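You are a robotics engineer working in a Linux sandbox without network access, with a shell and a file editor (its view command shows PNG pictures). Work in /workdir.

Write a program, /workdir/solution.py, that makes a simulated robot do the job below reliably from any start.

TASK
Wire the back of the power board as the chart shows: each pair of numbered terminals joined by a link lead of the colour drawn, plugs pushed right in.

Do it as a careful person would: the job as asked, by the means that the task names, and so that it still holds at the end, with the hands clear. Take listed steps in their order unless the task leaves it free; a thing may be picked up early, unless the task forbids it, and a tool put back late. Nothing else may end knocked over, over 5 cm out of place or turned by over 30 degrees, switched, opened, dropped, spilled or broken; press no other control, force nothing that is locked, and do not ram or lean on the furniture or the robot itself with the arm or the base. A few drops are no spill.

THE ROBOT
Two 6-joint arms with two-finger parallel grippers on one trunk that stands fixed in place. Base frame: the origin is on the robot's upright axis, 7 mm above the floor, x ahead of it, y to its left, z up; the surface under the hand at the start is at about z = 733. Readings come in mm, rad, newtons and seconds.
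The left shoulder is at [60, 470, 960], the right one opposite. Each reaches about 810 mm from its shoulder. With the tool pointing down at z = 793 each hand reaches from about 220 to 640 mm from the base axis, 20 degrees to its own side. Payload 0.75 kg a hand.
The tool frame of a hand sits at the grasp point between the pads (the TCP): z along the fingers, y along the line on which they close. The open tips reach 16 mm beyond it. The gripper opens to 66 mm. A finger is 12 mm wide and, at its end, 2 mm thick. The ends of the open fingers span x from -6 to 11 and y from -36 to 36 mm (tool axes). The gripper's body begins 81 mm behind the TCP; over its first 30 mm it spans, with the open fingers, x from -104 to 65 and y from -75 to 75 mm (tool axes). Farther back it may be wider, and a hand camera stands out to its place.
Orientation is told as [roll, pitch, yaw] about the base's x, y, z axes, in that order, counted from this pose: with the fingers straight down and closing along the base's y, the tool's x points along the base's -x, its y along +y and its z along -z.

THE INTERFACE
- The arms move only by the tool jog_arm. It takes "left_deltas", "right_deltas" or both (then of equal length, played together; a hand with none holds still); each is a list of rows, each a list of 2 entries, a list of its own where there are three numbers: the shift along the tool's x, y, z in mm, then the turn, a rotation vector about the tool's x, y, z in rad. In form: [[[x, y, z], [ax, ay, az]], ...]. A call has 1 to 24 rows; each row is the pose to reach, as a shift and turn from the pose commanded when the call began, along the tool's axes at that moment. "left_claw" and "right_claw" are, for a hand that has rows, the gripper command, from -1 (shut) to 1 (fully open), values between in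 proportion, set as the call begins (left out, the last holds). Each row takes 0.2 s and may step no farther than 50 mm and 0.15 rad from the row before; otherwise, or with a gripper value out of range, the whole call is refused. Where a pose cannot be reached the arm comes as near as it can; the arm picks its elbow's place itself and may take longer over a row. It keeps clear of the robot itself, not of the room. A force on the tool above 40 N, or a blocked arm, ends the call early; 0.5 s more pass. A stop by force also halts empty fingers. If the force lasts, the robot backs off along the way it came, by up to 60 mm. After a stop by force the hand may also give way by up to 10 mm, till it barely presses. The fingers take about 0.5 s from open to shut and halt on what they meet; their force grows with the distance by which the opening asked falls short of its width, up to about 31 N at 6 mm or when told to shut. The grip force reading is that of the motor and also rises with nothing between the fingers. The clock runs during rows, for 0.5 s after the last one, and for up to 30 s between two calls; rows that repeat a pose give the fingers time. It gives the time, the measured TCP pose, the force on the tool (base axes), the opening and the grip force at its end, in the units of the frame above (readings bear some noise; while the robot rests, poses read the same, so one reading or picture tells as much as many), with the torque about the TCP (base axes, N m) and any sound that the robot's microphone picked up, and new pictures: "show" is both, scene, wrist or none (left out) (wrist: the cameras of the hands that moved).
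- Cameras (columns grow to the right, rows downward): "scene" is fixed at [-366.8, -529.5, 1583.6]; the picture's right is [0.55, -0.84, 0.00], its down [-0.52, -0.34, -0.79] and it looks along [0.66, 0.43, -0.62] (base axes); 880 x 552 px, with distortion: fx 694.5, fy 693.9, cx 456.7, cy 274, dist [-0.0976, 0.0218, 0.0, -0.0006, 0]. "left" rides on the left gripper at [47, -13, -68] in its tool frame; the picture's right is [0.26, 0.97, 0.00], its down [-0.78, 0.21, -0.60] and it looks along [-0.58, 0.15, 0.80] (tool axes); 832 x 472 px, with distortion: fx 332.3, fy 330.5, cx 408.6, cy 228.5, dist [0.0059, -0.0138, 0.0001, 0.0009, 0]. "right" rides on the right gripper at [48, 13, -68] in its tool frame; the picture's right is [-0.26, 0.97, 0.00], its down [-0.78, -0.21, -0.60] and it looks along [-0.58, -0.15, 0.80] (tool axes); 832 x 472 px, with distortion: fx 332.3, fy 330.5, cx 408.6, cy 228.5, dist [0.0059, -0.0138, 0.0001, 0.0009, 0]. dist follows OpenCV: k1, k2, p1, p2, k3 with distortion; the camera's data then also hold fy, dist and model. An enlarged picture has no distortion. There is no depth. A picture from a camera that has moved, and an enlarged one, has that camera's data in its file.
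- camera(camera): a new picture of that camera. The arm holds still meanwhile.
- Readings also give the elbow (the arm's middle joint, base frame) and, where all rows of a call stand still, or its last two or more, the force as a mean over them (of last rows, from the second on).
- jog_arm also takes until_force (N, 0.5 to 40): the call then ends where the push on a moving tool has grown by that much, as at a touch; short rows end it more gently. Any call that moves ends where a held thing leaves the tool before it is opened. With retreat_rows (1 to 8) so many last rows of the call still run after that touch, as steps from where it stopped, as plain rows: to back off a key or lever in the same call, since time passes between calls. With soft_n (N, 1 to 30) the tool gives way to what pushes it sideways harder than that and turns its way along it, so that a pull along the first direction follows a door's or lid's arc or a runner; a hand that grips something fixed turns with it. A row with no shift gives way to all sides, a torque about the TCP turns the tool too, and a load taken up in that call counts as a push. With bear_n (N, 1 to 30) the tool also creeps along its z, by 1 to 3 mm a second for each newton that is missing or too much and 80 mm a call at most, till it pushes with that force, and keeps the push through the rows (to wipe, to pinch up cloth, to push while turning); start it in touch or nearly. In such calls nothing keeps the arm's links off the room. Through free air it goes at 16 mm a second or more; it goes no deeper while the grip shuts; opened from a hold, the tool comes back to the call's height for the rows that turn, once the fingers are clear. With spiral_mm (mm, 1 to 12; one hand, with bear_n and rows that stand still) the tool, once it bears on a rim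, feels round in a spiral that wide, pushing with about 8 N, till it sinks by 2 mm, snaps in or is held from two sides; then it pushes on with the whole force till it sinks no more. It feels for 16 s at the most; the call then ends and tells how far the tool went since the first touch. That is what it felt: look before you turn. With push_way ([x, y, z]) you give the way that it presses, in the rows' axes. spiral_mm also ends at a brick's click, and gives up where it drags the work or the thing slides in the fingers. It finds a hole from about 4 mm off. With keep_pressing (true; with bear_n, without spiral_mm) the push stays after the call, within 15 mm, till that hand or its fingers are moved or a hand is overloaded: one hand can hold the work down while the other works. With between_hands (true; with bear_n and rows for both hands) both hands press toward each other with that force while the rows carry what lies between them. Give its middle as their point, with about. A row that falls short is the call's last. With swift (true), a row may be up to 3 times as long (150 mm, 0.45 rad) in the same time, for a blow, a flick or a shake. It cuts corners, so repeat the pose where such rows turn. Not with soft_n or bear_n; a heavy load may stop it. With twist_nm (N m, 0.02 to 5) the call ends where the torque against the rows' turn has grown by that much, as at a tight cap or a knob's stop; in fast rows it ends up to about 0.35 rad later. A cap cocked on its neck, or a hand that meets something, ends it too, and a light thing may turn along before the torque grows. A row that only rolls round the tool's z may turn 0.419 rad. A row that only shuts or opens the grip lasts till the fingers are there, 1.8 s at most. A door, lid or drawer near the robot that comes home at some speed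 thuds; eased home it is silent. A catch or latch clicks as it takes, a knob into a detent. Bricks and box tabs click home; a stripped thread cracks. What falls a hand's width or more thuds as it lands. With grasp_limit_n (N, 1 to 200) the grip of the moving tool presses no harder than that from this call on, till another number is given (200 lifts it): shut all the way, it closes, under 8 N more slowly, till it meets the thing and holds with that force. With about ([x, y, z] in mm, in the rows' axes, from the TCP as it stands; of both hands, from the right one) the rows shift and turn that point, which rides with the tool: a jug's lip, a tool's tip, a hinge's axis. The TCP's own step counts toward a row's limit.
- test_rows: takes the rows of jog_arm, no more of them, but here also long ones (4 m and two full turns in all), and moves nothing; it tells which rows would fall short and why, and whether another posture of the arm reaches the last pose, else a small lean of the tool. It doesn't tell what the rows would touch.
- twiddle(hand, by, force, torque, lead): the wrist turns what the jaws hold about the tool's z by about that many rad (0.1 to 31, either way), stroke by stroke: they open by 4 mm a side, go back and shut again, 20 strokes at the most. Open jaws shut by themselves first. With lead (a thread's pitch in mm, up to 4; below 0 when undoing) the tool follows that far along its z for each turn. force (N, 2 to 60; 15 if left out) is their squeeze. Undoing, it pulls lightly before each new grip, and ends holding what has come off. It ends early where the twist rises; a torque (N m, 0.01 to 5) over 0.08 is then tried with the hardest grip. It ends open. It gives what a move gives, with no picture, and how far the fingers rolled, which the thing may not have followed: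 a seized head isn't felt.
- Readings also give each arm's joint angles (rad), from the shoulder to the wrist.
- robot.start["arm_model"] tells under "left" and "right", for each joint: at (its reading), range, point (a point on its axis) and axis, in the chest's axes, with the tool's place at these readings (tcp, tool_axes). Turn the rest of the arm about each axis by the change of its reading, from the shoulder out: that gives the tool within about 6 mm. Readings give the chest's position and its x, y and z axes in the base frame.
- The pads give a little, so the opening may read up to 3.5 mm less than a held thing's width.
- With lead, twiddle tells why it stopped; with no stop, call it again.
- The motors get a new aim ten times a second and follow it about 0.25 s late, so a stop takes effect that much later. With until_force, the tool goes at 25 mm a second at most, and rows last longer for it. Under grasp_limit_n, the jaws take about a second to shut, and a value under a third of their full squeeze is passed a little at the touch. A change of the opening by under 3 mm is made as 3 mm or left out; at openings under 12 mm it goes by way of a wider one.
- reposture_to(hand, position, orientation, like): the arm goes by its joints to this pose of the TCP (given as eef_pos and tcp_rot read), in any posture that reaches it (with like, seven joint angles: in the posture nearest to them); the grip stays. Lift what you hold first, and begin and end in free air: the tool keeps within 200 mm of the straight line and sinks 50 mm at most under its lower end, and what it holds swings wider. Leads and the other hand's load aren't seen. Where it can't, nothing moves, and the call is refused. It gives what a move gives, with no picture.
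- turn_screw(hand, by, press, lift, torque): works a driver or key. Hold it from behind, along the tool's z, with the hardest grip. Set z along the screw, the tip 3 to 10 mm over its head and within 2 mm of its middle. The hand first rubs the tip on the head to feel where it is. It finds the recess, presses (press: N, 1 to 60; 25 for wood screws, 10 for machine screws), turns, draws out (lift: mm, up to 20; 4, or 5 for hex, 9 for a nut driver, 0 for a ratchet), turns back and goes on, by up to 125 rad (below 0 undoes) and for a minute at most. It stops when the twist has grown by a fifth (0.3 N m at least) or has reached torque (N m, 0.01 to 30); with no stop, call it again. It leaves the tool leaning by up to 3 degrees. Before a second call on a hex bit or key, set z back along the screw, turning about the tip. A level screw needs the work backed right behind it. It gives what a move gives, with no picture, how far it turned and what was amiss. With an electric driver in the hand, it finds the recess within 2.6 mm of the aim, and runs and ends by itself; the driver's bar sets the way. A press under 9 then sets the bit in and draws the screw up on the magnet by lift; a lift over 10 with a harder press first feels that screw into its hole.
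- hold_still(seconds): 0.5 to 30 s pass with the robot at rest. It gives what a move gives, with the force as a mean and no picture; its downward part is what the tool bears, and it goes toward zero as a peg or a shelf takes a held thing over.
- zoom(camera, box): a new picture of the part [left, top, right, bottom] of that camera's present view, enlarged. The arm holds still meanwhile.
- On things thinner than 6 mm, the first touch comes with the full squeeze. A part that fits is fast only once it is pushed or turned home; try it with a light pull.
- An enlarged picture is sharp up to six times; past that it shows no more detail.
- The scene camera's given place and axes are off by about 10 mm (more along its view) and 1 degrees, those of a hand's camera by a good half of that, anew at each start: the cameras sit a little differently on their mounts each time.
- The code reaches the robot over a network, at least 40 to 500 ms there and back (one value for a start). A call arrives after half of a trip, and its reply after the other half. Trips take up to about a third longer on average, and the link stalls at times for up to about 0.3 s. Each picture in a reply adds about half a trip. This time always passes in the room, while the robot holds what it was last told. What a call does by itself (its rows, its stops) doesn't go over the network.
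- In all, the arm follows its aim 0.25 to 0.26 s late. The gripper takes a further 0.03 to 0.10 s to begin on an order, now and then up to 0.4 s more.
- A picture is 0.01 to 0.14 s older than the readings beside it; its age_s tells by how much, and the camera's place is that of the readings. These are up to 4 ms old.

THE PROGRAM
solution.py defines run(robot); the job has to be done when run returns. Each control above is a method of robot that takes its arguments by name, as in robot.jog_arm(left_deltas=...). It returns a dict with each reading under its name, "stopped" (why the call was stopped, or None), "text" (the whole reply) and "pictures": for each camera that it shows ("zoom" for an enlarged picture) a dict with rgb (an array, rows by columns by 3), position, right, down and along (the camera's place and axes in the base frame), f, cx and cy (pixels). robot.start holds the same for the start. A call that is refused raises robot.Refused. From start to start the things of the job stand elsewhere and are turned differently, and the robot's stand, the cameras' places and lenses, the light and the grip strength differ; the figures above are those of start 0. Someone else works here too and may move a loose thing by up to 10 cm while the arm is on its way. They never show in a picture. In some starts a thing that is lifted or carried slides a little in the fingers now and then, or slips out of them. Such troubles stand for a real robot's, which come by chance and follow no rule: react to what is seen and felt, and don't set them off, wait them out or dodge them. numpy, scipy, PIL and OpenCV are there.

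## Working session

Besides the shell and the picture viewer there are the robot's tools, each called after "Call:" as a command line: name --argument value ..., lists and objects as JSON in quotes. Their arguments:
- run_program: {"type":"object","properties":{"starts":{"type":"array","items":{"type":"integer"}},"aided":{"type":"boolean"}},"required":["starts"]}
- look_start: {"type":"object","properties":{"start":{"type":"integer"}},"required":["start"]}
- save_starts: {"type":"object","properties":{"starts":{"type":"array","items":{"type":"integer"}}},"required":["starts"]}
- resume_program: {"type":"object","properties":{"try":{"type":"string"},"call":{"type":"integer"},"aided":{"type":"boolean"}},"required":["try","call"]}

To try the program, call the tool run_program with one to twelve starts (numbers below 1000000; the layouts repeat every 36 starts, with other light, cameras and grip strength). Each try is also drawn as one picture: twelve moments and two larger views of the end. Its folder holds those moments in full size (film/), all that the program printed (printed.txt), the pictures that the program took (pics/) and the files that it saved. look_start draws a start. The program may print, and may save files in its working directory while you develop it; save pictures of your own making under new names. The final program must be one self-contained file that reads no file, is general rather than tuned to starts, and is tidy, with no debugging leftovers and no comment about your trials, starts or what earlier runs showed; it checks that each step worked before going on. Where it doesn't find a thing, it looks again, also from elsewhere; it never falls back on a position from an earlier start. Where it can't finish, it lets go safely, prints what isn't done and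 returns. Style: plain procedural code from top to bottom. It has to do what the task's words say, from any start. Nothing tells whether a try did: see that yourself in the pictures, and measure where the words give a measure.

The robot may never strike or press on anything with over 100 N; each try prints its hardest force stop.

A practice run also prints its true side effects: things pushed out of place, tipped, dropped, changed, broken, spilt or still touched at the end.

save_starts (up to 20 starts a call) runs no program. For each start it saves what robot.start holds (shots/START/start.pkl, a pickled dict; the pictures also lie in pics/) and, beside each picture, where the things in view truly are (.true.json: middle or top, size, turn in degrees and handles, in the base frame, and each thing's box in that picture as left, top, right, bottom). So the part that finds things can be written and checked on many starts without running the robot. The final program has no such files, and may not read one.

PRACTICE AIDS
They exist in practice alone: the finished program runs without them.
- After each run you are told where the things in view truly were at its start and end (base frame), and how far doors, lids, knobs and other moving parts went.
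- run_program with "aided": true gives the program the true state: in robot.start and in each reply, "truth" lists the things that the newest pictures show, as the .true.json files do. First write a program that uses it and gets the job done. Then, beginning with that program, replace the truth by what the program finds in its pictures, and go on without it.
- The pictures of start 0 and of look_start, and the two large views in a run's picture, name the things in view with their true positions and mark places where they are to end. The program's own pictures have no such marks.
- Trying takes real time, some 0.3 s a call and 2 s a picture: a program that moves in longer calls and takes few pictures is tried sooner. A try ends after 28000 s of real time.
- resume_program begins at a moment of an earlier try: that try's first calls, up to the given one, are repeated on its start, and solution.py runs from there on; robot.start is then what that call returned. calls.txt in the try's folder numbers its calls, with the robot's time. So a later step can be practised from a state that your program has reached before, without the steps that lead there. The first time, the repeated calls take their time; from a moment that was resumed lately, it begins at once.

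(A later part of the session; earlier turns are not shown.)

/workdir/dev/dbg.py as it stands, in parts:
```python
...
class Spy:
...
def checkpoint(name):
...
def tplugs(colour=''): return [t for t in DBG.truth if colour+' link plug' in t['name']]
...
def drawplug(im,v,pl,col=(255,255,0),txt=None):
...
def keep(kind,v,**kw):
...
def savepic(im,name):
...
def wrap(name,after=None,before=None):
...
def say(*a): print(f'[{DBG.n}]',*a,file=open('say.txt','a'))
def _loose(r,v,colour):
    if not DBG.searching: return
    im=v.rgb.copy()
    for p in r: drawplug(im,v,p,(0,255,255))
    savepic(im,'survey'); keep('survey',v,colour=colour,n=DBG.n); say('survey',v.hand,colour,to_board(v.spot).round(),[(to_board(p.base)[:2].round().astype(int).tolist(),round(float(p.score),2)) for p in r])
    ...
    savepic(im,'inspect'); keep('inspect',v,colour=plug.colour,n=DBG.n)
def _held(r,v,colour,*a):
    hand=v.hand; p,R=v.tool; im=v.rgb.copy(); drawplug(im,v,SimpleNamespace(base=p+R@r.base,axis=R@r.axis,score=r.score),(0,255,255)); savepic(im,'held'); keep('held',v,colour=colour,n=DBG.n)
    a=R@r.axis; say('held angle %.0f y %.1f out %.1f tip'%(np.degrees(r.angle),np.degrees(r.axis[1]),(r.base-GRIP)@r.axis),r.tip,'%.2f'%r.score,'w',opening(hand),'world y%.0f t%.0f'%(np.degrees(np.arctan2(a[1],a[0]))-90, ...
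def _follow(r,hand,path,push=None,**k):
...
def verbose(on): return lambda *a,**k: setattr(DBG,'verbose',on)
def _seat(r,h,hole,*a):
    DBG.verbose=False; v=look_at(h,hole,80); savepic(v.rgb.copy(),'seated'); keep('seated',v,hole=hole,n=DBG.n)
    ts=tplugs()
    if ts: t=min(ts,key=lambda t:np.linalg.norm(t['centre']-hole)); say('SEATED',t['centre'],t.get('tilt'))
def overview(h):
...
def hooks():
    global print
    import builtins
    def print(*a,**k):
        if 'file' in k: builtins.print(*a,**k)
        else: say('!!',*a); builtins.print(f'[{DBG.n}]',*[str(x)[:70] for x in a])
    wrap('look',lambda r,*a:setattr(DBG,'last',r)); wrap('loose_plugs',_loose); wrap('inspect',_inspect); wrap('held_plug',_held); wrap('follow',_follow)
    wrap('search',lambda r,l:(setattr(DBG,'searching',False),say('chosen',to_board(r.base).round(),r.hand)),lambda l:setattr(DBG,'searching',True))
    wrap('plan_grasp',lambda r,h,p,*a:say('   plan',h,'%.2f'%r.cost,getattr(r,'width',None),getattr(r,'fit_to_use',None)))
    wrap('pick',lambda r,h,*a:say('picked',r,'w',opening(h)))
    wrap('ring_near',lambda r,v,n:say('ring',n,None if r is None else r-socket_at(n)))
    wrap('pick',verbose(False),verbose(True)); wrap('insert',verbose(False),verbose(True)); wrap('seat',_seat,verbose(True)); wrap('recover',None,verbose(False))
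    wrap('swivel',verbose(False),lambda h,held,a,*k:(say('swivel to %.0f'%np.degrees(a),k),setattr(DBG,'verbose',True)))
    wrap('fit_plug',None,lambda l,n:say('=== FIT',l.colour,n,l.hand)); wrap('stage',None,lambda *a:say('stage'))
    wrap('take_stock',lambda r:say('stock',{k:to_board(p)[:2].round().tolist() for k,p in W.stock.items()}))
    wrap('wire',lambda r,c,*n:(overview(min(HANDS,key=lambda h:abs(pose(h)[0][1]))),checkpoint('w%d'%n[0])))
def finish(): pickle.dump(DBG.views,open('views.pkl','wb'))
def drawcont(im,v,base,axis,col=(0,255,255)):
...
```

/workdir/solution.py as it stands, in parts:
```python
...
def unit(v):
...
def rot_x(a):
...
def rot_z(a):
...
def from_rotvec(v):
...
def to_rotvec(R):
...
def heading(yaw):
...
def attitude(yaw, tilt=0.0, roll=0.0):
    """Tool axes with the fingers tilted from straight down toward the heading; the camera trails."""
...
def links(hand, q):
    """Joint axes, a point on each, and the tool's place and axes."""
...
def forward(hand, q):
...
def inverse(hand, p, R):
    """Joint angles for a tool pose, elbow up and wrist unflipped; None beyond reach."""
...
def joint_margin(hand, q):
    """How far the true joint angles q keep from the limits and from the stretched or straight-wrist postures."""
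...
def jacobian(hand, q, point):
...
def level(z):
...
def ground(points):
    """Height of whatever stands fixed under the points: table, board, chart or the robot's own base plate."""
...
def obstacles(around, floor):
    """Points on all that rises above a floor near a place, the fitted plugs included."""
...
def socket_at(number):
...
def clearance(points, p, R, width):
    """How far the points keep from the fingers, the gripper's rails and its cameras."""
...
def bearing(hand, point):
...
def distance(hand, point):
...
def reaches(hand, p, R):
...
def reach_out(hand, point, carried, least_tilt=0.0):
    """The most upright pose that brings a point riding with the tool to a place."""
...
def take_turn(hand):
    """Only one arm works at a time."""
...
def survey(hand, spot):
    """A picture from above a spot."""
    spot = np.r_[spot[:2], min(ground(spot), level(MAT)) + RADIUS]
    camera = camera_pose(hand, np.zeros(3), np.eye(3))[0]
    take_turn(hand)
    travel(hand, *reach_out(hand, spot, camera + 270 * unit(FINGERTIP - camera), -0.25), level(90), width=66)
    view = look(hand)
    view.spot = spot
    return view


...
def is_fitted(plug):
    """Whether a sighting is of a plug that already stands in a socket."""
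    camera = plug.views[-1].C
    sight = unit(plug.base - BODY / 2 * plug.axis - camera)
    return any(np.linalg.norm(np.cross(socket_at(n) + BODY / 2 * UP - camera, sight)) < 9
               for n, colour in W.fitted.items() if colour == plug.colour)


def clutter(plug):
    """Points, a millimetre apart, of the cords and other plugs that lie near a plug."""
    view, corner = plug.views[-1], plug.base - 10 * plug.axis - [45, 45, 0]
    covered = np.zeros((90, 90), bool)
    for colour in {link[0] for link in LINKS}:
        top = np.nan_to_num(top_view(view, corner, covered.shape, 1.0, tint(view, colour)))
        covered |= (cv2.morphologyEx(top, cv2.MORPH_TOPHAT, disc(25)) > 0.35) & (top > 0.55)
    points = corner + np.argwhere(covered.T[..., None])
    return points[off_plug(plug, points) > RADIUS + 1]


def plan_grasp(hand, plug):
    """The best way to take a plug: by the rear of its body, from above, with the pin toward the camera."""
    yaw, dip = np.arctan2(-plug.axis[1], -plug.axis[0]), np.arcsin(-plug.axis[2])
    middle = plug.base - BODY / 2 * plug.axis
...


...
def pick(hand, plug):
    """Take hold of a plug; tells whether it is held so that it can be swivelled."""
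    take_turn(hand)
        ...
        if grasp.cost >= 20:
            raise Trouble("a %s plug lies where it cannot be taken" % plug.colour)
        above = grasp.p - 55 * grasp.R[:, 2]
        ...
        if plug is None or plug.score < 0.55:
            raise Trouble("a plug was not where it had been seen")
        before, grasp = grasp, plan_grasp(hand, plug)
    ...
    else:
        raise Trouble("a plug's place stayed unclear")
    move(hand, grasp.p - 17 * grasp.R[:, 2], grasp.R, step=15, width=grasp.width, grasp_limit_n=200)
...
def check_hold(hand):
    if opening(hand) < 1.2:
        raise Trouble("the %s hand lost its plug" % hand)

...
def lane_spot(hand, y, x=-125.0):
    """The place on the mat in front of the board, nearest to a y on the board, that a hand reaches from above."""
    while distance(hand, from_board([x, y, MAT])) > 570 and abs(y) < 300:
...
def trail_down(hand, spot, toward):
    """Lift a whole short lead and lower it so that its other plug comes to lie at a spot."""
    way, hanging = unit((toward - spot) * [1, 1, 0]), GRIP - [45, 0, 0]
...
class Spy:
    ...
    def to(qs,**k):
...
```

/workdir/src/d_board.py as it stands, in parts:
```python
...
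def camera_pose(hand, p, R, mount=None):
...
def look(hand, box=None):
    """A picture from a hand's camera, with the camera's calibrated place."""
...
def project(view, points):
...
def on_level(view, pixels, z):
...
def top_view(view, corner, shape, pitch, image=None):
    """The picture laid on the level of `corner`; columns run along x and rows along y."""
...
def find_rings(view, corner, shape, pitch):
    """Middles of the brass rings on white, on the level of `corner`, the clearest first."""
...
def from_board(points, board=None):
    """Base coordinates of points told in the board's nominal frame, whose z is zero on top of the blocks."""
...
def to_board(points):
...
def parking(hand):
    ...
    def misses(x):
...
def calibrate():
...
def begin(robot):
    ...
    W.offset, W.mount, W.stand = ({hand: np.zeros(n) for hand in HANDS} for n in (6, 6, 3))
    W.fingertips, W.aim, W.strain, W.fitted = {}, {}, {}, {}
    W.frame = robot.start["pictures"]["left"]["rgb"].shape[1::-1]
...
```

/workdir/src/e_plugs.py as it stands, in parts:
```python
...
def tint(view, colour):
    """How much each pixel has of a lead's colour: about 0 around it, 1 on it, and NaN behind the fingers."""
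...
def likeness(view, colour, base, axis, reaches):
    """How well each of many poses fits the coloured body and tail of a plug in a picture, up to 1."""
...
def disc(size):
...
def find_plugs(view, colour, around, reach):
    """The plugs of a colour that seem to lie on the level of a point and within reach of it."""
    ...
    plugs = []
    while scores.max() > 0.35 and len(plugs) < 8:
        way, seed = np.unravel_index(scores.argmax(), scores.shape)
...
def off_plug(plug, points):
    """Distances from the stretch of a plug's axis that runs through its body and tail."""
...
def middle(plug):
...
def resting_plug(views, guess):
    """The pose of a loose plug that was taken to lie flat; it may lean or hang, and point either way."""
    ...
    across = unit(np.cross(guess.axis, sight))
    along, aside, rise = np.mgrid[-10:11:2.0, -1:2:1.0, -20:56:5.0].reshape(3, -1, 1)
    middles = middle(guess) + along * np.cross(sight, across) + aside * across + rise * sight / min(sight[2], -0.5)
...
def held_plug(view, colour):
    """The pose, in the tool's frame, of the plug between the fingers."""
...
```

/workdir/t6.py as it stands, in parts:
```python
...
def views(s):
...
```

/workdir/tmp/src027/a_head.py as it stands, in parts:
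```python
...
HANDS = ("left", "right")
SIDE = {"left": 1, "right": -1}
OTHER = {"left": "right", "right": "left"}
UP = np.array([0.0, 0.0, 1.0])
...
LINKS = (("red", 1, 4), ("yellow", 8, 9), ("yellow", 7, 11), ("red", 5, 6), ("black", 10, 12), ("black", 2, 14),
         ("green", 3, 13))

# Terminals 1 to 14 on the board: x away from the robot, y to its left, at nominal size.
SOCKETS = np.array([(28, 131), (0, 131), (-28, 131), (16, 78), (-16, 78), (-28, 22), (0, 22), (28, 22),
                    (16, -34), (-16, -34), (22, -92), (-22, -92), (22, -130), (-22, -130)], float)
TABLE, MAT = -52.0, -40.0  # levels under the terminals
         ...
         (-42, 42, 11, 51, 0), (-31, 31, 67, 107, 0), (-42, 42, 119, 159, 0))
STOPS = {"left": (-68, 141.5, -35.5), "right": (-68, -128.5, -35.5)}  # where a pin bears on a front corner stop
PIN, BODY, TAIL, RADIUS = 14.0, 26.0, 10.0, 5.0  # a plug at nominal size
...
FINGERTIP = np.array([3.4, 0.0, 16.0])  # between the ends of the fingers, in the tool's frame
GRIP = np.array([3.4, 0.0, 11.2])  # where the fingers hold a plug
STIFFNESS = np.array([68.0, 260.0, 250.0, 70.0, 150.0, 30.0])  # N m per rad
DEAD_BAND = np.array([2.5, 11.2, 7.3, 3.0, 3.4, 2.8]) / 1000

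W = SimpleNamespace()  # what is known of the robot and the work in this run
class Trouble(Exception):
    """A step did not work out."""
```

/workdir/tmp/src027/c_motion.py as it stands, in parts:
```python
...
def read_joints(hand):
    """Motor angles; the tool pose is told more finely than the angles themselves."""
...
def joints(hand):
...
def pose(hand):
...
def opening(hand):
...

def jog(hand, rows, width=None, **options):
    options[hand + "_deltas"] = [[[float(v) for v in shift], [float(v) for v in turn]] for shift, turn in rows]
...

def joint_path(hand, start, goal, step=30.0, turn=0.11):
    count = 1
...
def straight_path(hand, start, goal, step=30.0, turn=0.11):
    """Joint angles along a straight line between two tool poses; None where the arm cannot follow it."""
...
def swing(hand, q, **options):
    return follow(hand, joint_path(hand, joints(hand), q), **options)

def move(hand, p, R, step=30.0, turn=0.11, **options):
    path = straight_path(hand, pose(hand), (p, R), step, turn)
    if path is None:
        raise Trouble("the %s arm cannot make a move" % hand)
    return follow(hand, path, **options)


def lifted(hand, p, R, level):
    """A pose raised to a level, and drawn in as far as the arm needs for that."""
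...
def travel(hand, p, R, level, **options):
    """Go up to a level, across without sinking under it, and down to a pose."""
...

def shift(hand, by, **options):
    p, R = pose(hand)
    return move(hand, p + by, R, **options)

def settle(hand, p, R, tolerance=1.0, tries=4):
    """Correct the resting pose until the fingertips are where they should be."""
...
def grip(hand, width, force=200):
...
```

View /workdir/tmp/m.png

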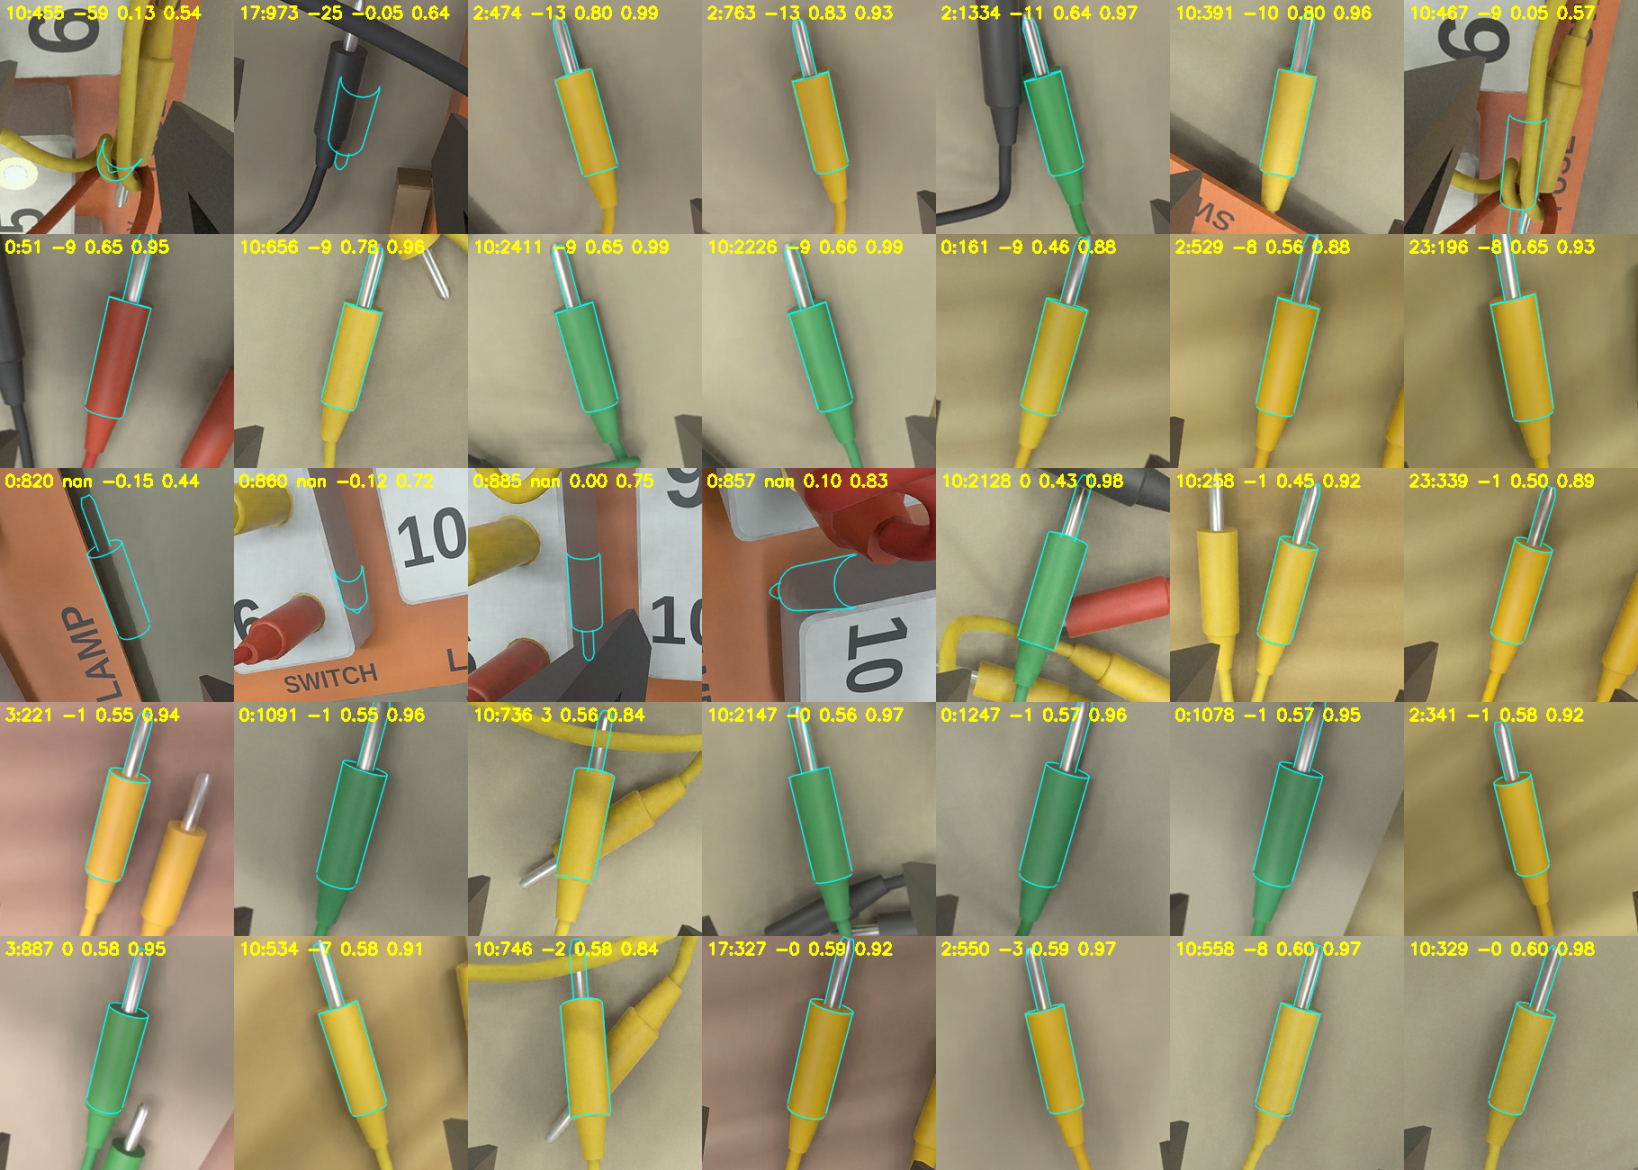

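```bash
cd /workdir && python3 - <<'EOF'
def sub(f,a,b):
    s=open(f).read(); assert a in s,(f,a); open(f,'w').write(s.replace(a,b))
sub('src/a_head.py','''DEAD_BAND = np.array([2.5, 11.2, 7.3, 3.0, 3.4, 2.8]) / 1000
''','''DEAD_BAND = np.array([2.8, 1.4, 7.3, 2.3, 3.2, 3.2]) / 1000
LOADED_BAND = np.array([0, 26.5, 0, 0, 0, 0]) / 1e6  # more dead band for each mm of the hand's lever
SAG = np.array([0, 42.5, 24.3, 106, 37.3, 0]) / 1e6  # for each mm of that lever
''')
sub('src/e_plugs.py','np.mgrid[-10:11:2.0, -1:2:1.0, -20:56:5.0]','np.mgrid[-10:11:2.0, -3:4:1.5, -18:56:6.0]')
sub('src/e_plugs.py','len(plugs) < 8:','len(plugs) < 3 + reach / 18:')
f='src/c_motion.py'
s=open(f).read()
a=s.index('def jog('); b=s.index('def joint_path(')
s=s[:a]+'''def pressing(hand):
    return W.reading[hand + "_wrist_force"][2]


def jog(hand, rows, width=None, **options):
    options[hand + "_deltas"] = [[[float(v) for v in shift], [float(v) for v in turn]] for shift, turn in rows]
    if width is not None:
        options[hand + "_claw"] = float(np.clip(width / 33.0 - 1, -1, 1))
    try:
        W.reading = W.robot.jog_arm(**options)
        stopped = W.reading["stopped"]
    except W.robot.Refused as refusal:
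        stopped = str(refusal)
    if stopped:
        forget_aim(hand)
        raise Trouble(stopped)


def slack(hand, q):
    """Each joint's sag and dead band, which grow with the weight that it bears."""
    axes, points, p, _ = links(hand, q)
    lever = np.cross(axes, 0.6 * points[3] + 0.4 * p - points)[:, 2]
    return SAG * lever, DEAD_BAND + LOADED_BAND * np.abs(lever)


def follow(hand, path, push=None, **options):
    """Run through true joint angles, leading each joint by its dead band.

    The joints are springs: with `push` (N) they are strained to press so at the end.  Without it the tool is
    taken to be free, and what it misses its goal by corrects the estimate of where the motors aim.
    """
    if any(q is None for q in path):
        raise Trouble("the %s arm cannot make a move" % hand)
    last, aims = joints(hand), [W.aim[hand] + W.offset[hand]]
    sag, band = slack(hand, last)
    play = np.clip((aims[0] - last - sag - W.strain[hand]) / band, -1, 1)
    strain = np.zeros(6)
    if push is not None:
        p, R = forward(hand, path[-1])
        strain = jacobian(hand, path[-1], p + R @ FINGERTIP).T @ push / 1000 / STIFFNESS
    for row, q in enumerate(path, 1):
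        strained = W.strain[hand] + (strain - W.strain[hand]) * row / len(path)
        urge = q - last + 0.5 * strain / len(path)
        play = np.where(np.abs(urge) > 0.0008 / len(path), np.sign(urge), 0.7 * play)
        sag, band = slack(hand, q)
        aims += joint_path(hand, aims[-1], q + sag + band * play + strained, 48, 0.145)
        last = q
    poses = [forward(hand, aim - W.offset[hand]) for aim in aims]
    for first in range(0, len(aims) - 1, 24):
        p, R = poses[first]
        jog(hand, [(R.T @ (a - p), to_rotvec(R.T @ A)) for a, A in poses[first + 1:first + 25]], **options)
    W.aim[hand], W.strain[hand] = aims[-1] - W.offset[hand], strain
    if push is None:
        doubt = W.doubt[hand]
        W.aim[hand] += doubt * np.clip(joints(hand) - last, -0.04 * doubt, 0.04 * doubt)
        W.doubt[hand] = max(0.72 * doubt, 0.2)


def forget_aim(hand):
    W.aim[hand], W.strain[hand], W.doubt[hand] = read_joints(hand) + slack(hand, joints(hand))[0], np.zeros(6), 0.9


def relax(hand):
    """Stop pressing, without moving."""
    follow(hand, [joints(hand)] * 3, push=0 * UP)


'''+s[b:]
s=s.replace('''    path = straight_path(hand, pose(hand), (p, R), step, turn)
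    if path is None:
        raise Trouble("the %s arm cannot make a move" % hand)
    return follow(hand, path, **options)''','''    follow(hand, straight_path(hand, pose(hand), (p, R), step, turn) or [None], **options)''')
s=s.replace('return follow(','follow(').replace('return move(','move(')
a=s.index('def lifted('); b=s.index('def shift(')
s=s[:a]+s[a:b].replace('level','height')+s[b:]
open(f,'w').write(s)
sub('src/d_board.py','W.fingertips, W.aim, W.strain, W.fitted = {}, {}, {}, {}','W.fingertips, W.aim, W.strain, W.doubt, W.fitted, W.proud, W.stock = {}, {}, {}, {}, {}, set(), {}\n    W.misses = dict.fromkeys(HANDS, 0)')
sub('src/a_head.py','(-68, 141.5, -35.5), "right": (-68, -128.5, -35.5)','(-68, 141.5, -36.2), "right": (-68, -128.5, -36.2)')
EOF
cat > src/g_pick.py <<'EOF'
# ---------------------------------------------------------------- finding and picking up plugs

def look_at(hand, point, reach):
    """An enlarged picture of what lies within reach of a point."""
    own = SimpleNamespace(K=W.lens[hand])
    own.C, own.R = camera_pose(hand, *pose(hand))
    half = np.clip(own.K[0, 0] * reach / ((point - own.C) @ own.R[:, 2]), 40, 200)
    size = half * np.array(W.frame) / W.frame[1]
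    centre = np.clip(project(own, point), size, W.frame - size)
    return look(hand, np.r_[centre - size, centre + size])


def survey(hand, spot):
    """A picture from above a spot."""
    spot = np.r_[spot[:2], min(ground(spot), level(MAT)) + RADIUS]
    camera = camera_pose(hand, np.zeros(3), np.eye(3))[0]
    take_turn(hand)
    travel(hand, *reach_out(hand, spot, camera + 270 * unit(FINGERTIP - camera), -0.25), level(90), width=66)
    view = look(hand)
    view.spot = spot
    return view


def is_fitted(plug):
    """Whether a sighting is of a plug that already stands in a socket."""
    sight = unit(middle(plug) - plug.view.C)
    return any(np.linalg.norm(np.cross(socket_at(n) + BODY / 2 * UP - plug.view.C, sight)) < 9
               for n, colour in W.fitted.items() if colour == plug.colour)


def recognise(views, guess):
    """The loose plug that enlarged pictures show near a guess, or None."""
    guesses = [other for other in find_plugs(views[-1], guess.colour, middle(guess), 45) if not is_fitted(other)]
    guesses.sort(key=lambda other: np.linalg.norm(middle(other) - middle(guess)) / 40 - other.score)
    best = None
    for other in guesses[:1] + [guess] + guesses[1:2]:
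        plug = resting_plug(views, other)
        if plug.score > (best.score if best else 0.22) and not is_fitted(plug):
            best = plug
        if best and best.score > 0.38:
            break
    return best


def loose_plugs(view, colour, count, doubt):
    """Up to so many plugs in a survey picture, each confirmed in an enlarged one; `doubt` rates their places."""
    def promise(guess):
        x, y, _ = to_board(middle(guess))
        shadowed = colour == "black" and abs(x) < 75 and abs(y - 7) < 175
        return guess.score - 0.2 * shadowed - doubt(middle(guess))

    guesses = [guess for guess in find_plugs(view, colour, view.spot, 250)
               if promise(guess) > 0.3 and ground(guess.base) < level(1) and not is_fitted(guess)]
    plugs = []
    for guess in sorted(guesses, key=promise, reverse=True)[:7]:
        plug = recognise([look_at(view.hand, middle(guess), 42)], guess)
        if plug and doubt(middle(plug)) < 1 and all(off_plug(other, middle(plug)) > 6 for other in plugs):
            plugs.append(plug)
        if len(plugs) == count:
            break
    return plugs


def clutter(plug):
    """Points, a millimetre apart, of the cords and other plugs that lie near a plug."""
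    view, corner = plug.view, middle(plug) - [45, 45, 0]
    covered = np.zeros((90, 90), bool)
    for colour in COLOURS:
        top = np.nan_to_num(top_view(view, corner, covered.shape, 1.0, tint(view, colour)))
        covered |= (cv2.morphologyEx(top, cv2.MORPH_TOPHAT, disc(31)) > 0.3) & (top > 0.55)
    points = corner + np.argwhere(covered.T[..., None])
    own = plug.base + W.board[4] * np.linspace(-BODY - TAIL, 0, 25)[:, None] * plug.axis
    own = on_level(view, project(view, own), corner[2])
    return points[np.linalg.norm(points[:, None] - own, axis=2).min(1) > RADIUS + 1]


def plan_grasp(hand, plug):
    """The best way to take a plug: by the rear of its body, from above, with the pin toward the camera."""
    yaw, dip = np.arctan2(-plug.axis[1], -plug.axis[0]), np.arcsin(-plug.axis[2])
    fixed, loose = obstacles(middle(plug), max(middle(plug)[2] - 7, ground(middle(plug)) + 1)), clutter(plug)
    ways = sorted((abs(tilt) + 2 * abs(skew) + 3 * abs(roll) + 3 * (flip or tilt - dip > 0.2), flip, skew, tilt, roll)
                  for flip in (0, 1) for skew in (0, -0.3, 0.3, -0.6, 0.6) for roll in (0, -0.17, 0.17)
                  for tilt in (0, -0.15, 0.08, 0.16, -0.3, 0.3, -0.45, 0.45, 0.6, 0.75))
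    best = SimpleNamespace(cost=20.0)
    for effort, flip, skew, tilt, roll in ways:
        R = attitude(yaw + np.pi * flip + skew, tilt, roll)
        for along, dislike in ((-17, 0), (-13, 0.3), (-20, 0.4), (-9, 1.0), (-4, 3.2), (8, 3.5)):
            point = plug.base + W.board[4] * along * plug.axis
            if effort + dislike >= best.cost or not reaches(hand, point - R @ GRIP, R):
                continue
            for room, offset, risk in ((20, 0, 0), (18, 2, 0.3), (18, -2, 0.3), (14, 0, 0.5)):
                p, width = point - R @ (GRIP + [0, offset, 0]), room + 18 * abs(R[:, 1] @ plug.axis)
                x, y, _ = ((loose - p) @ R).T
                caught = np.sum((x > -5) & (x < 11) & (np.abs(y) < width / 2 + 3))
                cost = effort + dislike + risk + min(caught / 12, 6) + max(2 - clearance(fixed, p, R, width), 0) * 3
                if cost < best.cost:
                    best = SimpleNamespace(cost=cost, p=p, R=R, width=width,
                                           fit_to_use=not flip and tilt - dip <= 0.2 and along < -5)
    return best


def inspect(hand, plug, grasp):
    """A plug's pose from two pictures taken close by, the second from above the grasp."""
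    p, R = lifted(hand, grasp.p - 55 * grasp.R[:, 2], grasp.R, level(20))
    fixed = obstacles(p, level(-10))
    aside = max((lifted(hand, p + 42 * side * R[:, 1], R, p[2] + 20)[0] for side in (1, -1)),
                key=lambda at: clearance(fixed, at, R, 40) + 300 * min(joint_margin(hand, inverse(hand, at, R)), 0.05))
    travel(hand, aside, R, level(80), width=grasp.width + 14)
    first = look_at(hand, middle(plug), 42)
    move(hand, p, R)
    plug = recognise([first, look_at(hand, middle(plug), 42)], plug)
    if plug is None:
        raise Trouble("a plug was not where it had been seen")
    return plug


def pick(hand, plug):
    """Take hold of a plug; tells whether it is held so that it can be swivelled."""
    take_turn(hand)
    grasp = plan_grasp(hand, plug)
    for _ in range(3):
        if grasp.cost >= 20:
            raise Trouble("a %s plug lies where it cannot be taken" % plug.colour)
        plug = inspect(hand, plug, grasp)
        before, grasp = grasp, plan_grasp(hand, plug)
        if grasp.cost < 20 and np.linalg.norm(grasp.p - before.p) < 25 and np.sum(grasp.R * before.R) > 2.75:
            break
    else:
        raise Trouble("a plug's place stayed unclear")
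    move(hand, grasp.p - 16 * grasp.R[:, 2], grasp.R, step=15, width=grasp.width, grasp_limit_n=200)
    settle(hand, grasp.p - 15 * grasp.R[:, 2], grasp.R, 1.4, 2)
    lying = (grasp.p + grasp.R @ FINGERTIP)[2] < ground(middle(plug)) + 2.5
    for depth in (-1, 1, 3, 5) if lying else (-1, 1):
        move(hand, grasp.p - depth * UP, grasp.R, step=4, push=0 * UP)
        if (pose(hand)[0] - grasp.p)[2] + depth > 2.2 or pressing(hand) > 9:
            break
    relax(hand)
    grip(hand, 0)
    check_hold(hand)
    move(hand, *lifted(hand, *pose(hand), grasp.p[2] + 45), step=12)
    check_hold(hand)
    return grasp.fit_to_use and 7.2 < opening(hand) / W.board[4] < 9.6


def check_hold(hand):
    if opening(hand) < 1.2:
        raise Trouble("the %s hand lost its plug" % hand)


def see_held(hand, colour):
    check_hold(hand)
    p, R = pose(hand)
    return held_plug(look_at(hand, p + R @ (GRIP + [12, 0, 10]), 28), colour)


def lane_spot(hand, y, x=-125.0):
    """The place on the mat in front of the board, nearest to a y on the board, that a hand reaches from above."""
    while distance(hand, from_board([x, y, MAT])) > 570 and y * SIDE[hand] < 300:
        y += 10 * SIDE[hand]
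    return from_board([x, y, MAT + RADIUS])


def trail_down(hand, spot, toward):
    """Lift a whole short lead and lower it so that its other plug comes to lie at a spot."""
    way, hanging = unit((toward - spot) * [1, 1, 0]), GRIP - [45, 0, 0]
    p, R = reach_out(hand, spot - 25 * way + 280 * W.board[4] * UP, hanging)
    travel(hand, p, R, p[2])
    check_hold(hand)
    for ahead, height in ((-25, 240), (10, 205), (30, 150)):
        move(hand, *reach_out(hand, spot + ahead * way + height * W.board[4] * UP, hanging), step=10)
        check_hold(hand)


def put_down(hand, spot):
    """Lay the held plug on the mat, holding it so loosely that it can turn when its pin touches."""
    p, R = reach_out(hand, spot + 4 * UP, GRIP)
    travel(hand, p + 42 * UP + 20 * R[:, 0] * [1, 1, 0], R, level(70))
    check_hold(hand)
    grip(hand, 0, 7)
    move(hand, p, R, step=6, push=0 * UP)
    grip(hand, 24)
    move(hand, *lifted(hand, *pose(hand), level(20)), step=15)


EOF
cat > src/h_fit.py <<'EOF'
# ---------------------------------------------------------------- fitting plugs

def upright_pose(hand, number, axis, tip):
    """The roomiest attitude that holds a plug upright over a socket, and its merit; under 0 it will not do."""
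    hole, best = socket_at(number), (-9.0, None)
    fixed, lean = obstacles(hole, level(5)), from_rotvec(unit(np.cross(axis, UP)) * np.arccos(axis[2]))
    for skew in np.arange(-1.5, 1.51, 0.1):
        R = attitude(bearing(hand, hole) + skew) @ lean
        margin = min(joint_margin(hand, inverse(hand, hole + z * UP - R @ tip, R)) for z in (-14, 20))
        if margin > 0 and axis[2] > np.cos(1.0):
            room = clearance(fixed, hole - 10 * UP - R @ tip, R, 15)
            merit = (min(room, 9) + 1) / 10 + 3 * min(margin, 0.15) - 0.1 * abs(skew)
            best = max(best, (merit, R), key=lambda entry: entry[0])
    return best


def best_angle(hand, number):
    """The angle between plug and fingers that suits a socket best, allowing for a swivel that is a little off."""
    angles = np.arange(0.26, 0.9, 0.07)
    axes = np.stack([np.sin(angles), 0 * angles, np.cos(angles)], 1)
    merits = np.array([upright_pose(hand, number, axis, GRIP + 30 * axis)[0] for axis in axes]) - angles
    return angles[1 + np.min([merits[:-2], merits[1:-1], merits[2:]], 0).argmax()]


def swivel(hand, held, angle):
    """Turn a loosely held plug in the fingers by walking the hand round its pin, which bears on a corner stop."""
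    side, pivot = SIDE[hand], from_board(np.add(STOPS[hand], [(0.5, 3, -2)[W.misses[hand] % 3], 0, 0]))
    length, fixed = np.linalg.norm(held.tip - GRIP) - 1.5, obstacles(pivot, level(MAT + 1))
    plans = []
    for skew in (0.17, 0.0, 0.3):
        for roll in (0.3, 0.2, 0.1):
            frame = rot_z(W.board[3] - side * (np.pi / 2 + skew)) @ rot_x(side * roll)
            poses = []
            for tilt, inside in np.linspace([0.68, held.angle], [np.clip(angle, 0.5, 0.68), angle], 12):
                R = frame @ attitude(0, tilt)
                poses.append((pivot - R @ (GRIP + length * np.array([np.sin(inside), 0, np.cos(inside)])), R))
            margin = min(joint_margin(hand, inverse(hand, *poses[k])) for k in (0, 6, 11))
            room = min(clearance(fixed, *poses[k], 9) for k in (0, 6, 11))
            plans.append((min(room, 6) + 100 * min(margin, 0.05), frame, poses))
    _, frame, poses = max(plans, key=lambda plan: plan[0])
    R = poses[0][1]
    start = pivot - R @ (held.tip - 1.5 * held.axis) + 5 * frame[:, 0]
    travel(hand, start + 20 * frame[:, 2] - 20 * heading(W.board[3]), R, level(35))
    check_hold(hand)
    move(hand, start + 8 * frame[:, 2], R, step=8)
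    settle(hand, start, R, 1.2, 3)
    grip(hand, 0, 7)
    follow(hand, [inverse(hand, p - frame[:, 0], R) for p, R in poses[:1] + poses + poses[-1:]], push=0 * UP)
    grip(hand, 0)
    shift(hand, 3 * frame[:, 0], step=3, push=0 * UP)
    shift(hand, 45 * frame[:, 2] - 15 * heading(W.board[3]))


def point_out(hand, colour, number):
    """Swivel the held plug until it points out of the fingers as a socket needs it."""
    held, angle, beyond = see_held(hand, colour), best_angle(hand, number), 0.1
    for _ in range(4):
        if held.score < 0.12 or held.angle > 1.9 or abs(held.axis[1]) > 0.25:
            raise Trouble("a plug sits askew in the fingers")
        if held.angle < angle + 0.2:
            return held
        swivel(hand, held, angle - beyond)
        before, held = held.angle, see_held(hand, colour)
        if held.angle > min(before - 0.1, angle + 0.55):
            W.misses[hand] += 1
        else:
            beyond += 0.7 * (held.angle - angle)
    return held


def hold_over(hand, held, number, height):
    """Bring the held plug upright over a socket, at a height on the way; gives it as seen there, and the attitude."""
    for _ in range(3):
        merit, R = upright_pose(hand, number, held.axis, held.tip)
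        if merit < 0:
            raise Trouble("a plug sits awkwardly in the fingers")
        p = socket_at(number) - R @ held.tip
        if to_board(pose(hand)[0])[0] < -70:
            travel(hand, from_board([-80, SOCKETS[number - 1, 1], height]) - R @ held.tip, R, level(40))
        if np.linalg.norm(pose(hand)[0] - p) > 35 or np.sum(pose(hand)[1] * R) < 2.9:
            travel(hand, p + min(height, 40) * UP, R, p[2] + height)
        move(hand, p + 12 * UP, R, step=8)
        seen = see_held(hand, held.colour)
        held = seen if seen.score > min(held.score, 0.3) else held
        held.view = seen.view
        if (R @ held.axis)[2] < -np.cos(0.05):
            return held, R
    raise Trouble("a plug would not stay upright")


def ring_near(view, number):
    """Where a picture shows a socket's ring, or None."""
    hole = socket_at(number)
    rings = find_rings(view, hole - [14, 14, 0], (112, 112), 0.25)
    rings = rings[np.linalg.norm(rings - hole, axis=1) < 5]
    return rings[0] if len(rings) else None


def feel_in(hand, tip, R, ring, beside):
    """Feel a pin into a socket and push it on as far as the grip allows; tells where the tip is, from the ring.

    A touch beside the ring first tells how far the tip really is from the camera.
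    """
    def place():
        p, axes = pose(hand)
        return p + axes @ tip - ring

    def go(to, **options):
        move(hand, ring + to - R @ tip, R, **options)
        check_hold(hand)
        return place()

    go(beside + 5 * UP, step=5)
    for depth in (2, 4.5, 7):
        touch = go(beside - depth * UP, step=2, push=0 * UP)[2]
        if touch + depth > 2.2 or pressing(hand) > 9:
            break
    sight = unit(tip - camera_pose(hand, np.zeros(3), np.eye(3))[0])
    tip = tip - sight * np.clip(touch, -5, 3) / (R @ sight)[2]
    offsets = np.mgrid[-4:4.1:0.25, -4:4.1:0.25, 0:1].reshape(3, -1).T
    chance = np.exp(-np.linalg.norm(offsets, axis=1) / 0.7)
    for _ in range(7):
        aim = offsets[cv2.GaussianBlur(chance.reshape(33, 33), (0, 0), 3).argmax()]
        go(place() * [1, 1, 0] + 4 * UP, step=4, push=0 * UP)
        go(aim + 3 * UP, step=4)
        landed = go(aim - 3.5 * UP, step=2, push=-1.5 * UP)
        if landed[2] < -1.6:
            aim = landed * [1, 1, 0]
            for force in (4, 8, 12, 14, 16):
                landed = go(aim + (landed[2] - 2.5) * UP, step=2, push=-force * UP)
                if landed[2] < -8 or pressing(hand) > 20 or (force > 10 and landed[2] > -3.5):
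                    break
            if landed[2] < -3.5:
                break
        chance *= 1 - 0.9 * np.exp(-(np.linalg.norm((offsets - landed)[:, :2], axis=1) / 1.2) ** 4)
    relax(hand)
    return landed


def insert(hand, held, number, height):
    """Get the held plug's pin well into a socket; tells where the socket was felt, and how deep the pin is in."""
    for attempt in range(3):
        held, R = hold_over(hand, held, number, height)
        ring = ring_near(held.view, number)
        ring = socket_at(number) if ring is None else ring
        landed = feel_in(hand, held.tip, R, ring, rot_z(2.1 * attempt) @ (6.5 * unit(R[:, 0] * [1, 1, 0])))
        if landed[2] < -4.5:
            return ring + landed * [1, 1, 0], -landed[2]
        shift(hand, 12 * UP, step=4)
    raise Trouble("the pin did not go in")


def push_home(hand, p, R, sway):
    """Press straight down over a place, then rocking to all sides, with a force that is kept by its reading."""
    excess = 0.0
    for force, x, y in ((12, 0, 0), (22, 0, 0), (29, 0, 0), (32, 1, 0), (32, -1, 0), (32, 0, 1), (32, 0, -1), (34, 0, 0)):
        z = pose(hand)[0][2]
        move(hand, np.r_[p[:2], z], R, step=1, push=np.array([sway * x, sway * y, excess - force]))
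        if z - pose(hand)[0][2] < 0.6 or pressing(hand) > force:
            excess = np.clip(excess + 0.6 * (pressing(hand) - force), -8, 15)
    relax(hand)


def seat(hand, hole, depth):
    """Take a plug that stands in its socket by the tail and push it home; tells how far it still stands out."""
    R, scale = pose(hand)[1], W.board[4]
    gap = scale * PIN - depth
    for sway in (3, 5, 7):
        grip(hand, 15)
        p = hole + (scale * BODY + gap + 2 - 5.1 * R[2, 0]) * UP - R @ FINGERTIP
        move(hand, p, R, step=6)
        settle(hand, p, R, 1.0, 2)
        grip(hand, 0)
        check_hold(hand)
        try:
            push_home(hand, p, R, sway)
        except Trouble:
            gap = min(gap, 3.0)
            continue
        # The tail tapers, so the opening tells how far above the plug's body the fingertips hold it.
        tips = pose(hand)[0] + pose(hand)[1] @ FINGERTIP
        gap = tips[2] - hole[2] - scale * BODY - 2.7 * (6.6 * scale - opening(hand)) + R[2, 0]
        if gap < 2:
            break
    grip(hand, 16)
    shift(hand, 12 * UP - 30 * R[:, 2], step=15)
    if not -6 < gap < scale * PIN - 3:
        raise Trouble("a plug did not stay in its socket")
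    return gap


EOF
cat > src/j_job.py <<'EOF'
# ---------------------------------------------------------------- the job

def nearest_hand(point):
    return min(HANDS, key=lambda hand: distance(hand, point))


def search_spots():
    """Places to look at, beside the board first."""
    places = ((-110, 280), (0, 510), (-120, 80), (0, 80), (30, 290), (-110, 540), (130, 450), (30, 650))
    return [from_board([x, side * y, MAT]) for x, y in places for side in (1, -1)]


def take_stock():
    """Note where the leads' plugs lie beside the board, by colour and side."""
    for hand in reversed(HANDS):
        for spot in search_spots()[HANDS.index(hand):4:2]:
            view = survey(hand, spot)
            for colour in COLOURS:
                if (colour, hand) not in W.stock:
                    plugs = loose_plugs(view, colour, 2, lambda place: 0.35)
                    if plugs:
                        W.stock[colour, hand] = np.array([middle(plug) for plug in plugs])


def choose_lead(colour, *numbers):
    """The lead for a link, with the order of its two sockets and the hand for each."""
    long = colour in ("black", "green")
    far = {hand: max(distance(hand, socket_at(n)) for n in numbers) for hand in HANDS}
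    hand = min(HANDS, key=lambda h: max(far[h], 640) + 40 * ((colour, h) not in W.stock)
               - 0.1 * SIDE[h] * SOCKETS[numbers[0] - 1, 1])
    ends = [(n, nearest_hand(socket_at(n)) if long and distance(hand, socket_at(n)) > 660 else hand)
            for n in sorted(numbers, key=lambda n: np.linalg.norm(SOCKETS[n - 1] - STOPS[hand][:2]))]
    if long and (colour, ends[0][1]) not in W.stock:
        ends.reverse()
    side = ends[0][1] if (colour, ends[0][1]) in W.stock else OTHER[ends[0][1]]
    return SimpleNamespace(colour=colour, long=long, ends=ends, failed=[],
                           place=np.mean(W.stock.pop((colour, side), [lane_spot(hand, 0)]), 0))


def search(lead):
    """The handiest loose plug of a lead: near where it was last, else wherever it may have got to."""
    others = [place for (colour, _), places in W.stock.items() if colour == lead.colour for place in places]
    tether = 430 if lead.long else 260

    def beyond(place):
        return np.linalg.norm(place - socket_at(lead.anchor)) - tether if lead.anchor else 0

    def doubt(place):
        away = np.linalg.norm(place - lead.place)
        foreign = beyond(place) > 0 or any(np.linalg.norm(place - other) < min(away, 150) for other in others)
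        return foreign + min(away / 1000, 0.2)

    spots = sorted((spot for spot in search_spots() if beyond(spot) < 70), key=lambda s: np.linalg.norm(s - lead.place))
    best = None
    for count, spot in enumerate([lead.place] + spots):
        view = survey(lead.hand if distance(lead.hand, spot) < 620 else nearest_hand(spot), spot)
        for plug in loose_plugs(view, lead.colour, 1 if lead.anchor else 2, doubt):
            failures = sum(np.linalg.norm((plug.base - place)[:2]) < 8 for place in lead.failed)
            for hand in HANDS:
                if distance(hand, plug.base) < 760:
                    cost = plan_grasp(hand, plug).cost + 3 * failures + 4 * (hand != lead.hand) - 3 * min(plug.score, 0.5)
                    best = (cost, plug, hand) if best is None or cost < best[0] else best
        if best and (lead.anchor or best[0] < 7 + 3 * count):
            break
    if best is None:
        raise Trouble("no loose %s plug was found" % lead.colour)
    return best[1:]


def stage(hand, lead, number):
    """Lay the held plug in front of the board for the hand that is to fit it."""
    side = SIDE[lead.hand]
    spot = lane_spot(lead.hand, SOCKETS[(lead.anchor or number) - 1, 1] if hand == lead.hand else -300 * side)
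    while hand != lead.hand and side * spot[1] < 0:
        spot = lane_spot(lead.hand, to_board(spot)[1] + 10 * side)
    if not lead.anchor and not lead.long:
        trail_down(hand, spot + 110 * SIDE[hand] * heading(W.board[3] + np.pi / 2), spot)
    lead.place = spot
    put_down(hand, spot)


def fit_plug(lead, number):
    """One try at getting a plug of a lead into a socket."""
    plug, hand = search(lead)
    lead.place = middle(plug)
    lead.failed.append(plug.base)
    if not pick(hand, plug) or hand != lead.hand:
        stage(hand, lead, number)
        return
    trailing = not lead.anchor and not lead.long
    if trailing:
        lead.place = lane_spot(hand, (STOPS[hand][1] + SOCKETS[number - 1, 1]) / 2 - 50 * SIDE[hand])
        trail_down(hand, lead.place, from_board(STOPS[hand]))
    held = point_out(hand, lead.colour, number)
    gap = seat(hand, *insert(hand, held, number, 18 if trailing else 50))
    W.fitted[number] = lead.colour
    if gap >= 2:
        W.proud.add(number)


def let_go(spot_for):
    """After a mishap, put down what is still held and get the hands clear; tells where it was put, if anywhere."""
    spot = None
    for hand in HANDS:
        try:
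            relax(hand)
            over_board = ground(pose(hand)[0] + pose(hand)[1] @ [15, 0, 40]) > pose(hand)[0][2] - 45 > level(MAT + 10)
            if 1.2 < opening(hand) < 12 and not over_board:
                move(hand, *lifted(hand, *pose(hand), level(70)), step=10)
                spot = spot_for(hand)
                put_down(hand, spot)
        except Trouble as trouble:
            print("While putting a plug down:", trouble)
        try:
            if opening(hand) < 15:
                grip(hand, 18)
            if pose(hand)[0][2] < level(85):
                move(hand, *lifted(hand, *pose(hand), level(90)), step=15)
        except Trouble as trouble:
            print("While getting clear:", trouble)
    return spot


def wire(lead):
    """Fit those of a lead's plugs that are still loose."""
    for number, lead.hand in lead.ends:
        lead.anchor = next((n for n, _ in lead.ends if n in W.fitted), None)
        for _ in range(8):
            if number in W.fitted:
                break
            try:
                fit_plug(lead, number)
            except Trouble as trouble:
                print("Socket %d: %s" % (number, trouble))
                spot = let_go(lambda hand: lane_spot(hand, SOCKETS[(lead.anchor or number) - 1, 1]))
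                lead.place = lead.place if spot is None else spot
        if number not in W.fitted:
            return


def check_board():
    """Look over the board and strike off each socket that shows its bare ring and no plug."""
    for hand in HANDS:
        survey(hand, from_board([-45, 70 * SIDE[hand], 0]))
        view = look_at(hand, from_board([0, 70 * SIDE[hand], 0]), 100)
        for number, colour in list(W.fitted.items()):
            if (ring_near(view, number) is not None
                    and likeness(view, colour, socket_at(number)[None], -UP[None], (2.5,))[0] < 0.1):
                print("Socket %d is empty again" % number)
                del W.fitted[number]


def run(robot):
    begin(robot)
    try:
        calibrate()
        take_stock()
        leads = []
        for link in LINKS:
            leads.append(choose_lead(*link))
            wire(leads[-1])
        check_board()
        for lead in leads:
            wire(lead)
        for hand in HANDS:
            take_turn(hand)
    except Trouble as trouble:
        print("Stopped:", trouble)
        let_go(lambda hand: lane_spot(hand, 0))
    undone = ["%d to %d (%s)" % (a, b, colour) for colour, a, b in LINKS if {a, b} - (set(W.fitted) - W.proud)]
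    print("Not done: " + ", ".join(undone) if undone else "All seven links are plugged in.")
EOF
python3 - <<'EOF'
s=open('/workdir/src/a_head.py').read()
s=s.replace('''         ("green", 3, 13))
''','''         ("green", 3, 13))
COLOURS = ("red", "yellow", "black", "green")
''')
open('/workdir/src/a_head.py','w').write(s)
s=open('/workdir/dev/dbg.py').read()
a=s.index('def _loose('); b=s.index('def _held(')
s=s[:a]+'''def tnear(P,colour):
    ts=tplugs(colour)
    if not ts: return ''
    t=min(ts,key=lambda t:np.linalg.norm(t['centre']-P)); return 'truth d%s t%s'%(np.round(t['centre']-P).astype(int).tolist(),t.get('tilt')) if np.linalg.norm(t['centre']-P)<40 else ''
def _loose(r,v,colour,*a):
    if not DBG.searching: return
    im=v.rgb.copy()
    for p in r: drawplug(im,v,p,(0,255,255))
    savepic(im,'survey'); keep('survey',v,colour=colour,n=DBG.n); say('survey',v.hand,colour,to_board(v.spot).round(),[(to_board(p.base)[:2].round().astype(int).tolist(),round(float(p.score),2)) for p in r])
DBG.searching=False
def _recognise(r,views,guess):
    kind='inspect' if len(views)>1 else 'confirm'; ims=[]
    for v in views:
        im=v.rgb.copy(); dot=project(v,middle(guess)).clip(-9e3,9e3).astype(int); cv2.circle(im,tuple(dot),4,(255,0,255),-1)
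        if r is not None: drawcont(im,v,r.base,r.axis)
        ims.append(cv2.resize(im,(832,472)) if len(views)==1 else cv2.resize(im,(832,472))[:,208:624]); keep(kind,v,colour=guess.colour,n=DBG.n,base=guess.base,axis=guess.axis)
    savepic(np.hstack(ims),kind+('_no' if r is None else ''))
    if r is None: say(kind,'NONE',guess.colour,to_board(middle(guess)).round(),'%.2f'%guess.score)
    else: say(kind,r.colour,to_board(r.base),r.axis,'s%d'%(100*r.score),'t%.0f'%np.degrees(np.arccos(-r.axis[2])),'moved',r.base-guess.base,tnear(r.base-11*r.axis,r.colour))
'''+s[b:]
s=s.replace("drawplug(im,v,SimpleNamespace(base=p+R@r.base,axis=R@r.axis,score=r.score),(0,255,255))","drawcont(im,v,p+R@r.base,R@r.axis)").replace("r.tip,'%.2f'%r.score","r.tip,'s%d'%(100*r.score)")
s=s.replace("v=look_at(h,hole,80); savepic(v.rgb.copy(),'seated'); keep('seated',v,hole=hole,n=DBG.n)","v=look_at(h,hole,40); savepic(v.rgb.copy(),'seated'); keep('seated',v,hole=hole,n=DBG.n)")
s=s.replace("    if ts: t=min(ts,key=lambda t:np.linalg.norm(t['centre']-hole)); say('SEATED',t['centre'],t.get('tilt'))","    ts=[t for t in ts if np.linalg.norm((t['centre']-hole)[:2])<14]; say('SEATED gap %.1f'%r,[(t['centre'],t.get('tilt')) for t in ts])")
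s=s.replace("wrap('inspect',_inspect)","wrap('recognise',_recognise)").replace("say('chosen',to_board(r.base).round(),r.hand)","say('chosen',to_board(r[0].base).round(),r[1])")
s=s.replace("{k:to_board(p)[:2].round().tolist() for k,p in W.stock.items()}","{k:to_board(p)[:,:2].round().astype(int).tolist() for k,p in W.stock.items()}")
s=s.replace("    wrap('wire',lambda r,c,*n:(overview(min(HANDS,key=lambda h:abs(pose(h)[0][1]))),checkpoint('w%d'%n[0])))","""    DBG.wired=0
    def _wire(r,l):
        DBG.wired+=1
        if DBG.wired<=7: overview(min(HANDS,key=lambda h:abs(pose(h)[0][1]))); checkpoint('w%d'%DBG.wired)
    wrap('wire',_wire); wrap('check_board',lambda r:savepic(DBG.last.rgb.copy(),'final'))""")
s=s.replace("wrap('recover',None,verbose(False))","wrap('let_go',None,lambda *a:(setattr(DBG,'verbose',False),setattr(DBG,'searching',False),savepic(look(min(HANDS,key=lambda h:-np.linalg.norm(pose(h)[0]-parking(h)))).rgb.copy(),'trouble')))")
open('/workdir/dev/dbg.py','w').write(s)
EOF
python3 build.py full && python3 -m pyflakes solution.py 2>/dev/null | head
```

```text
(no output)
```

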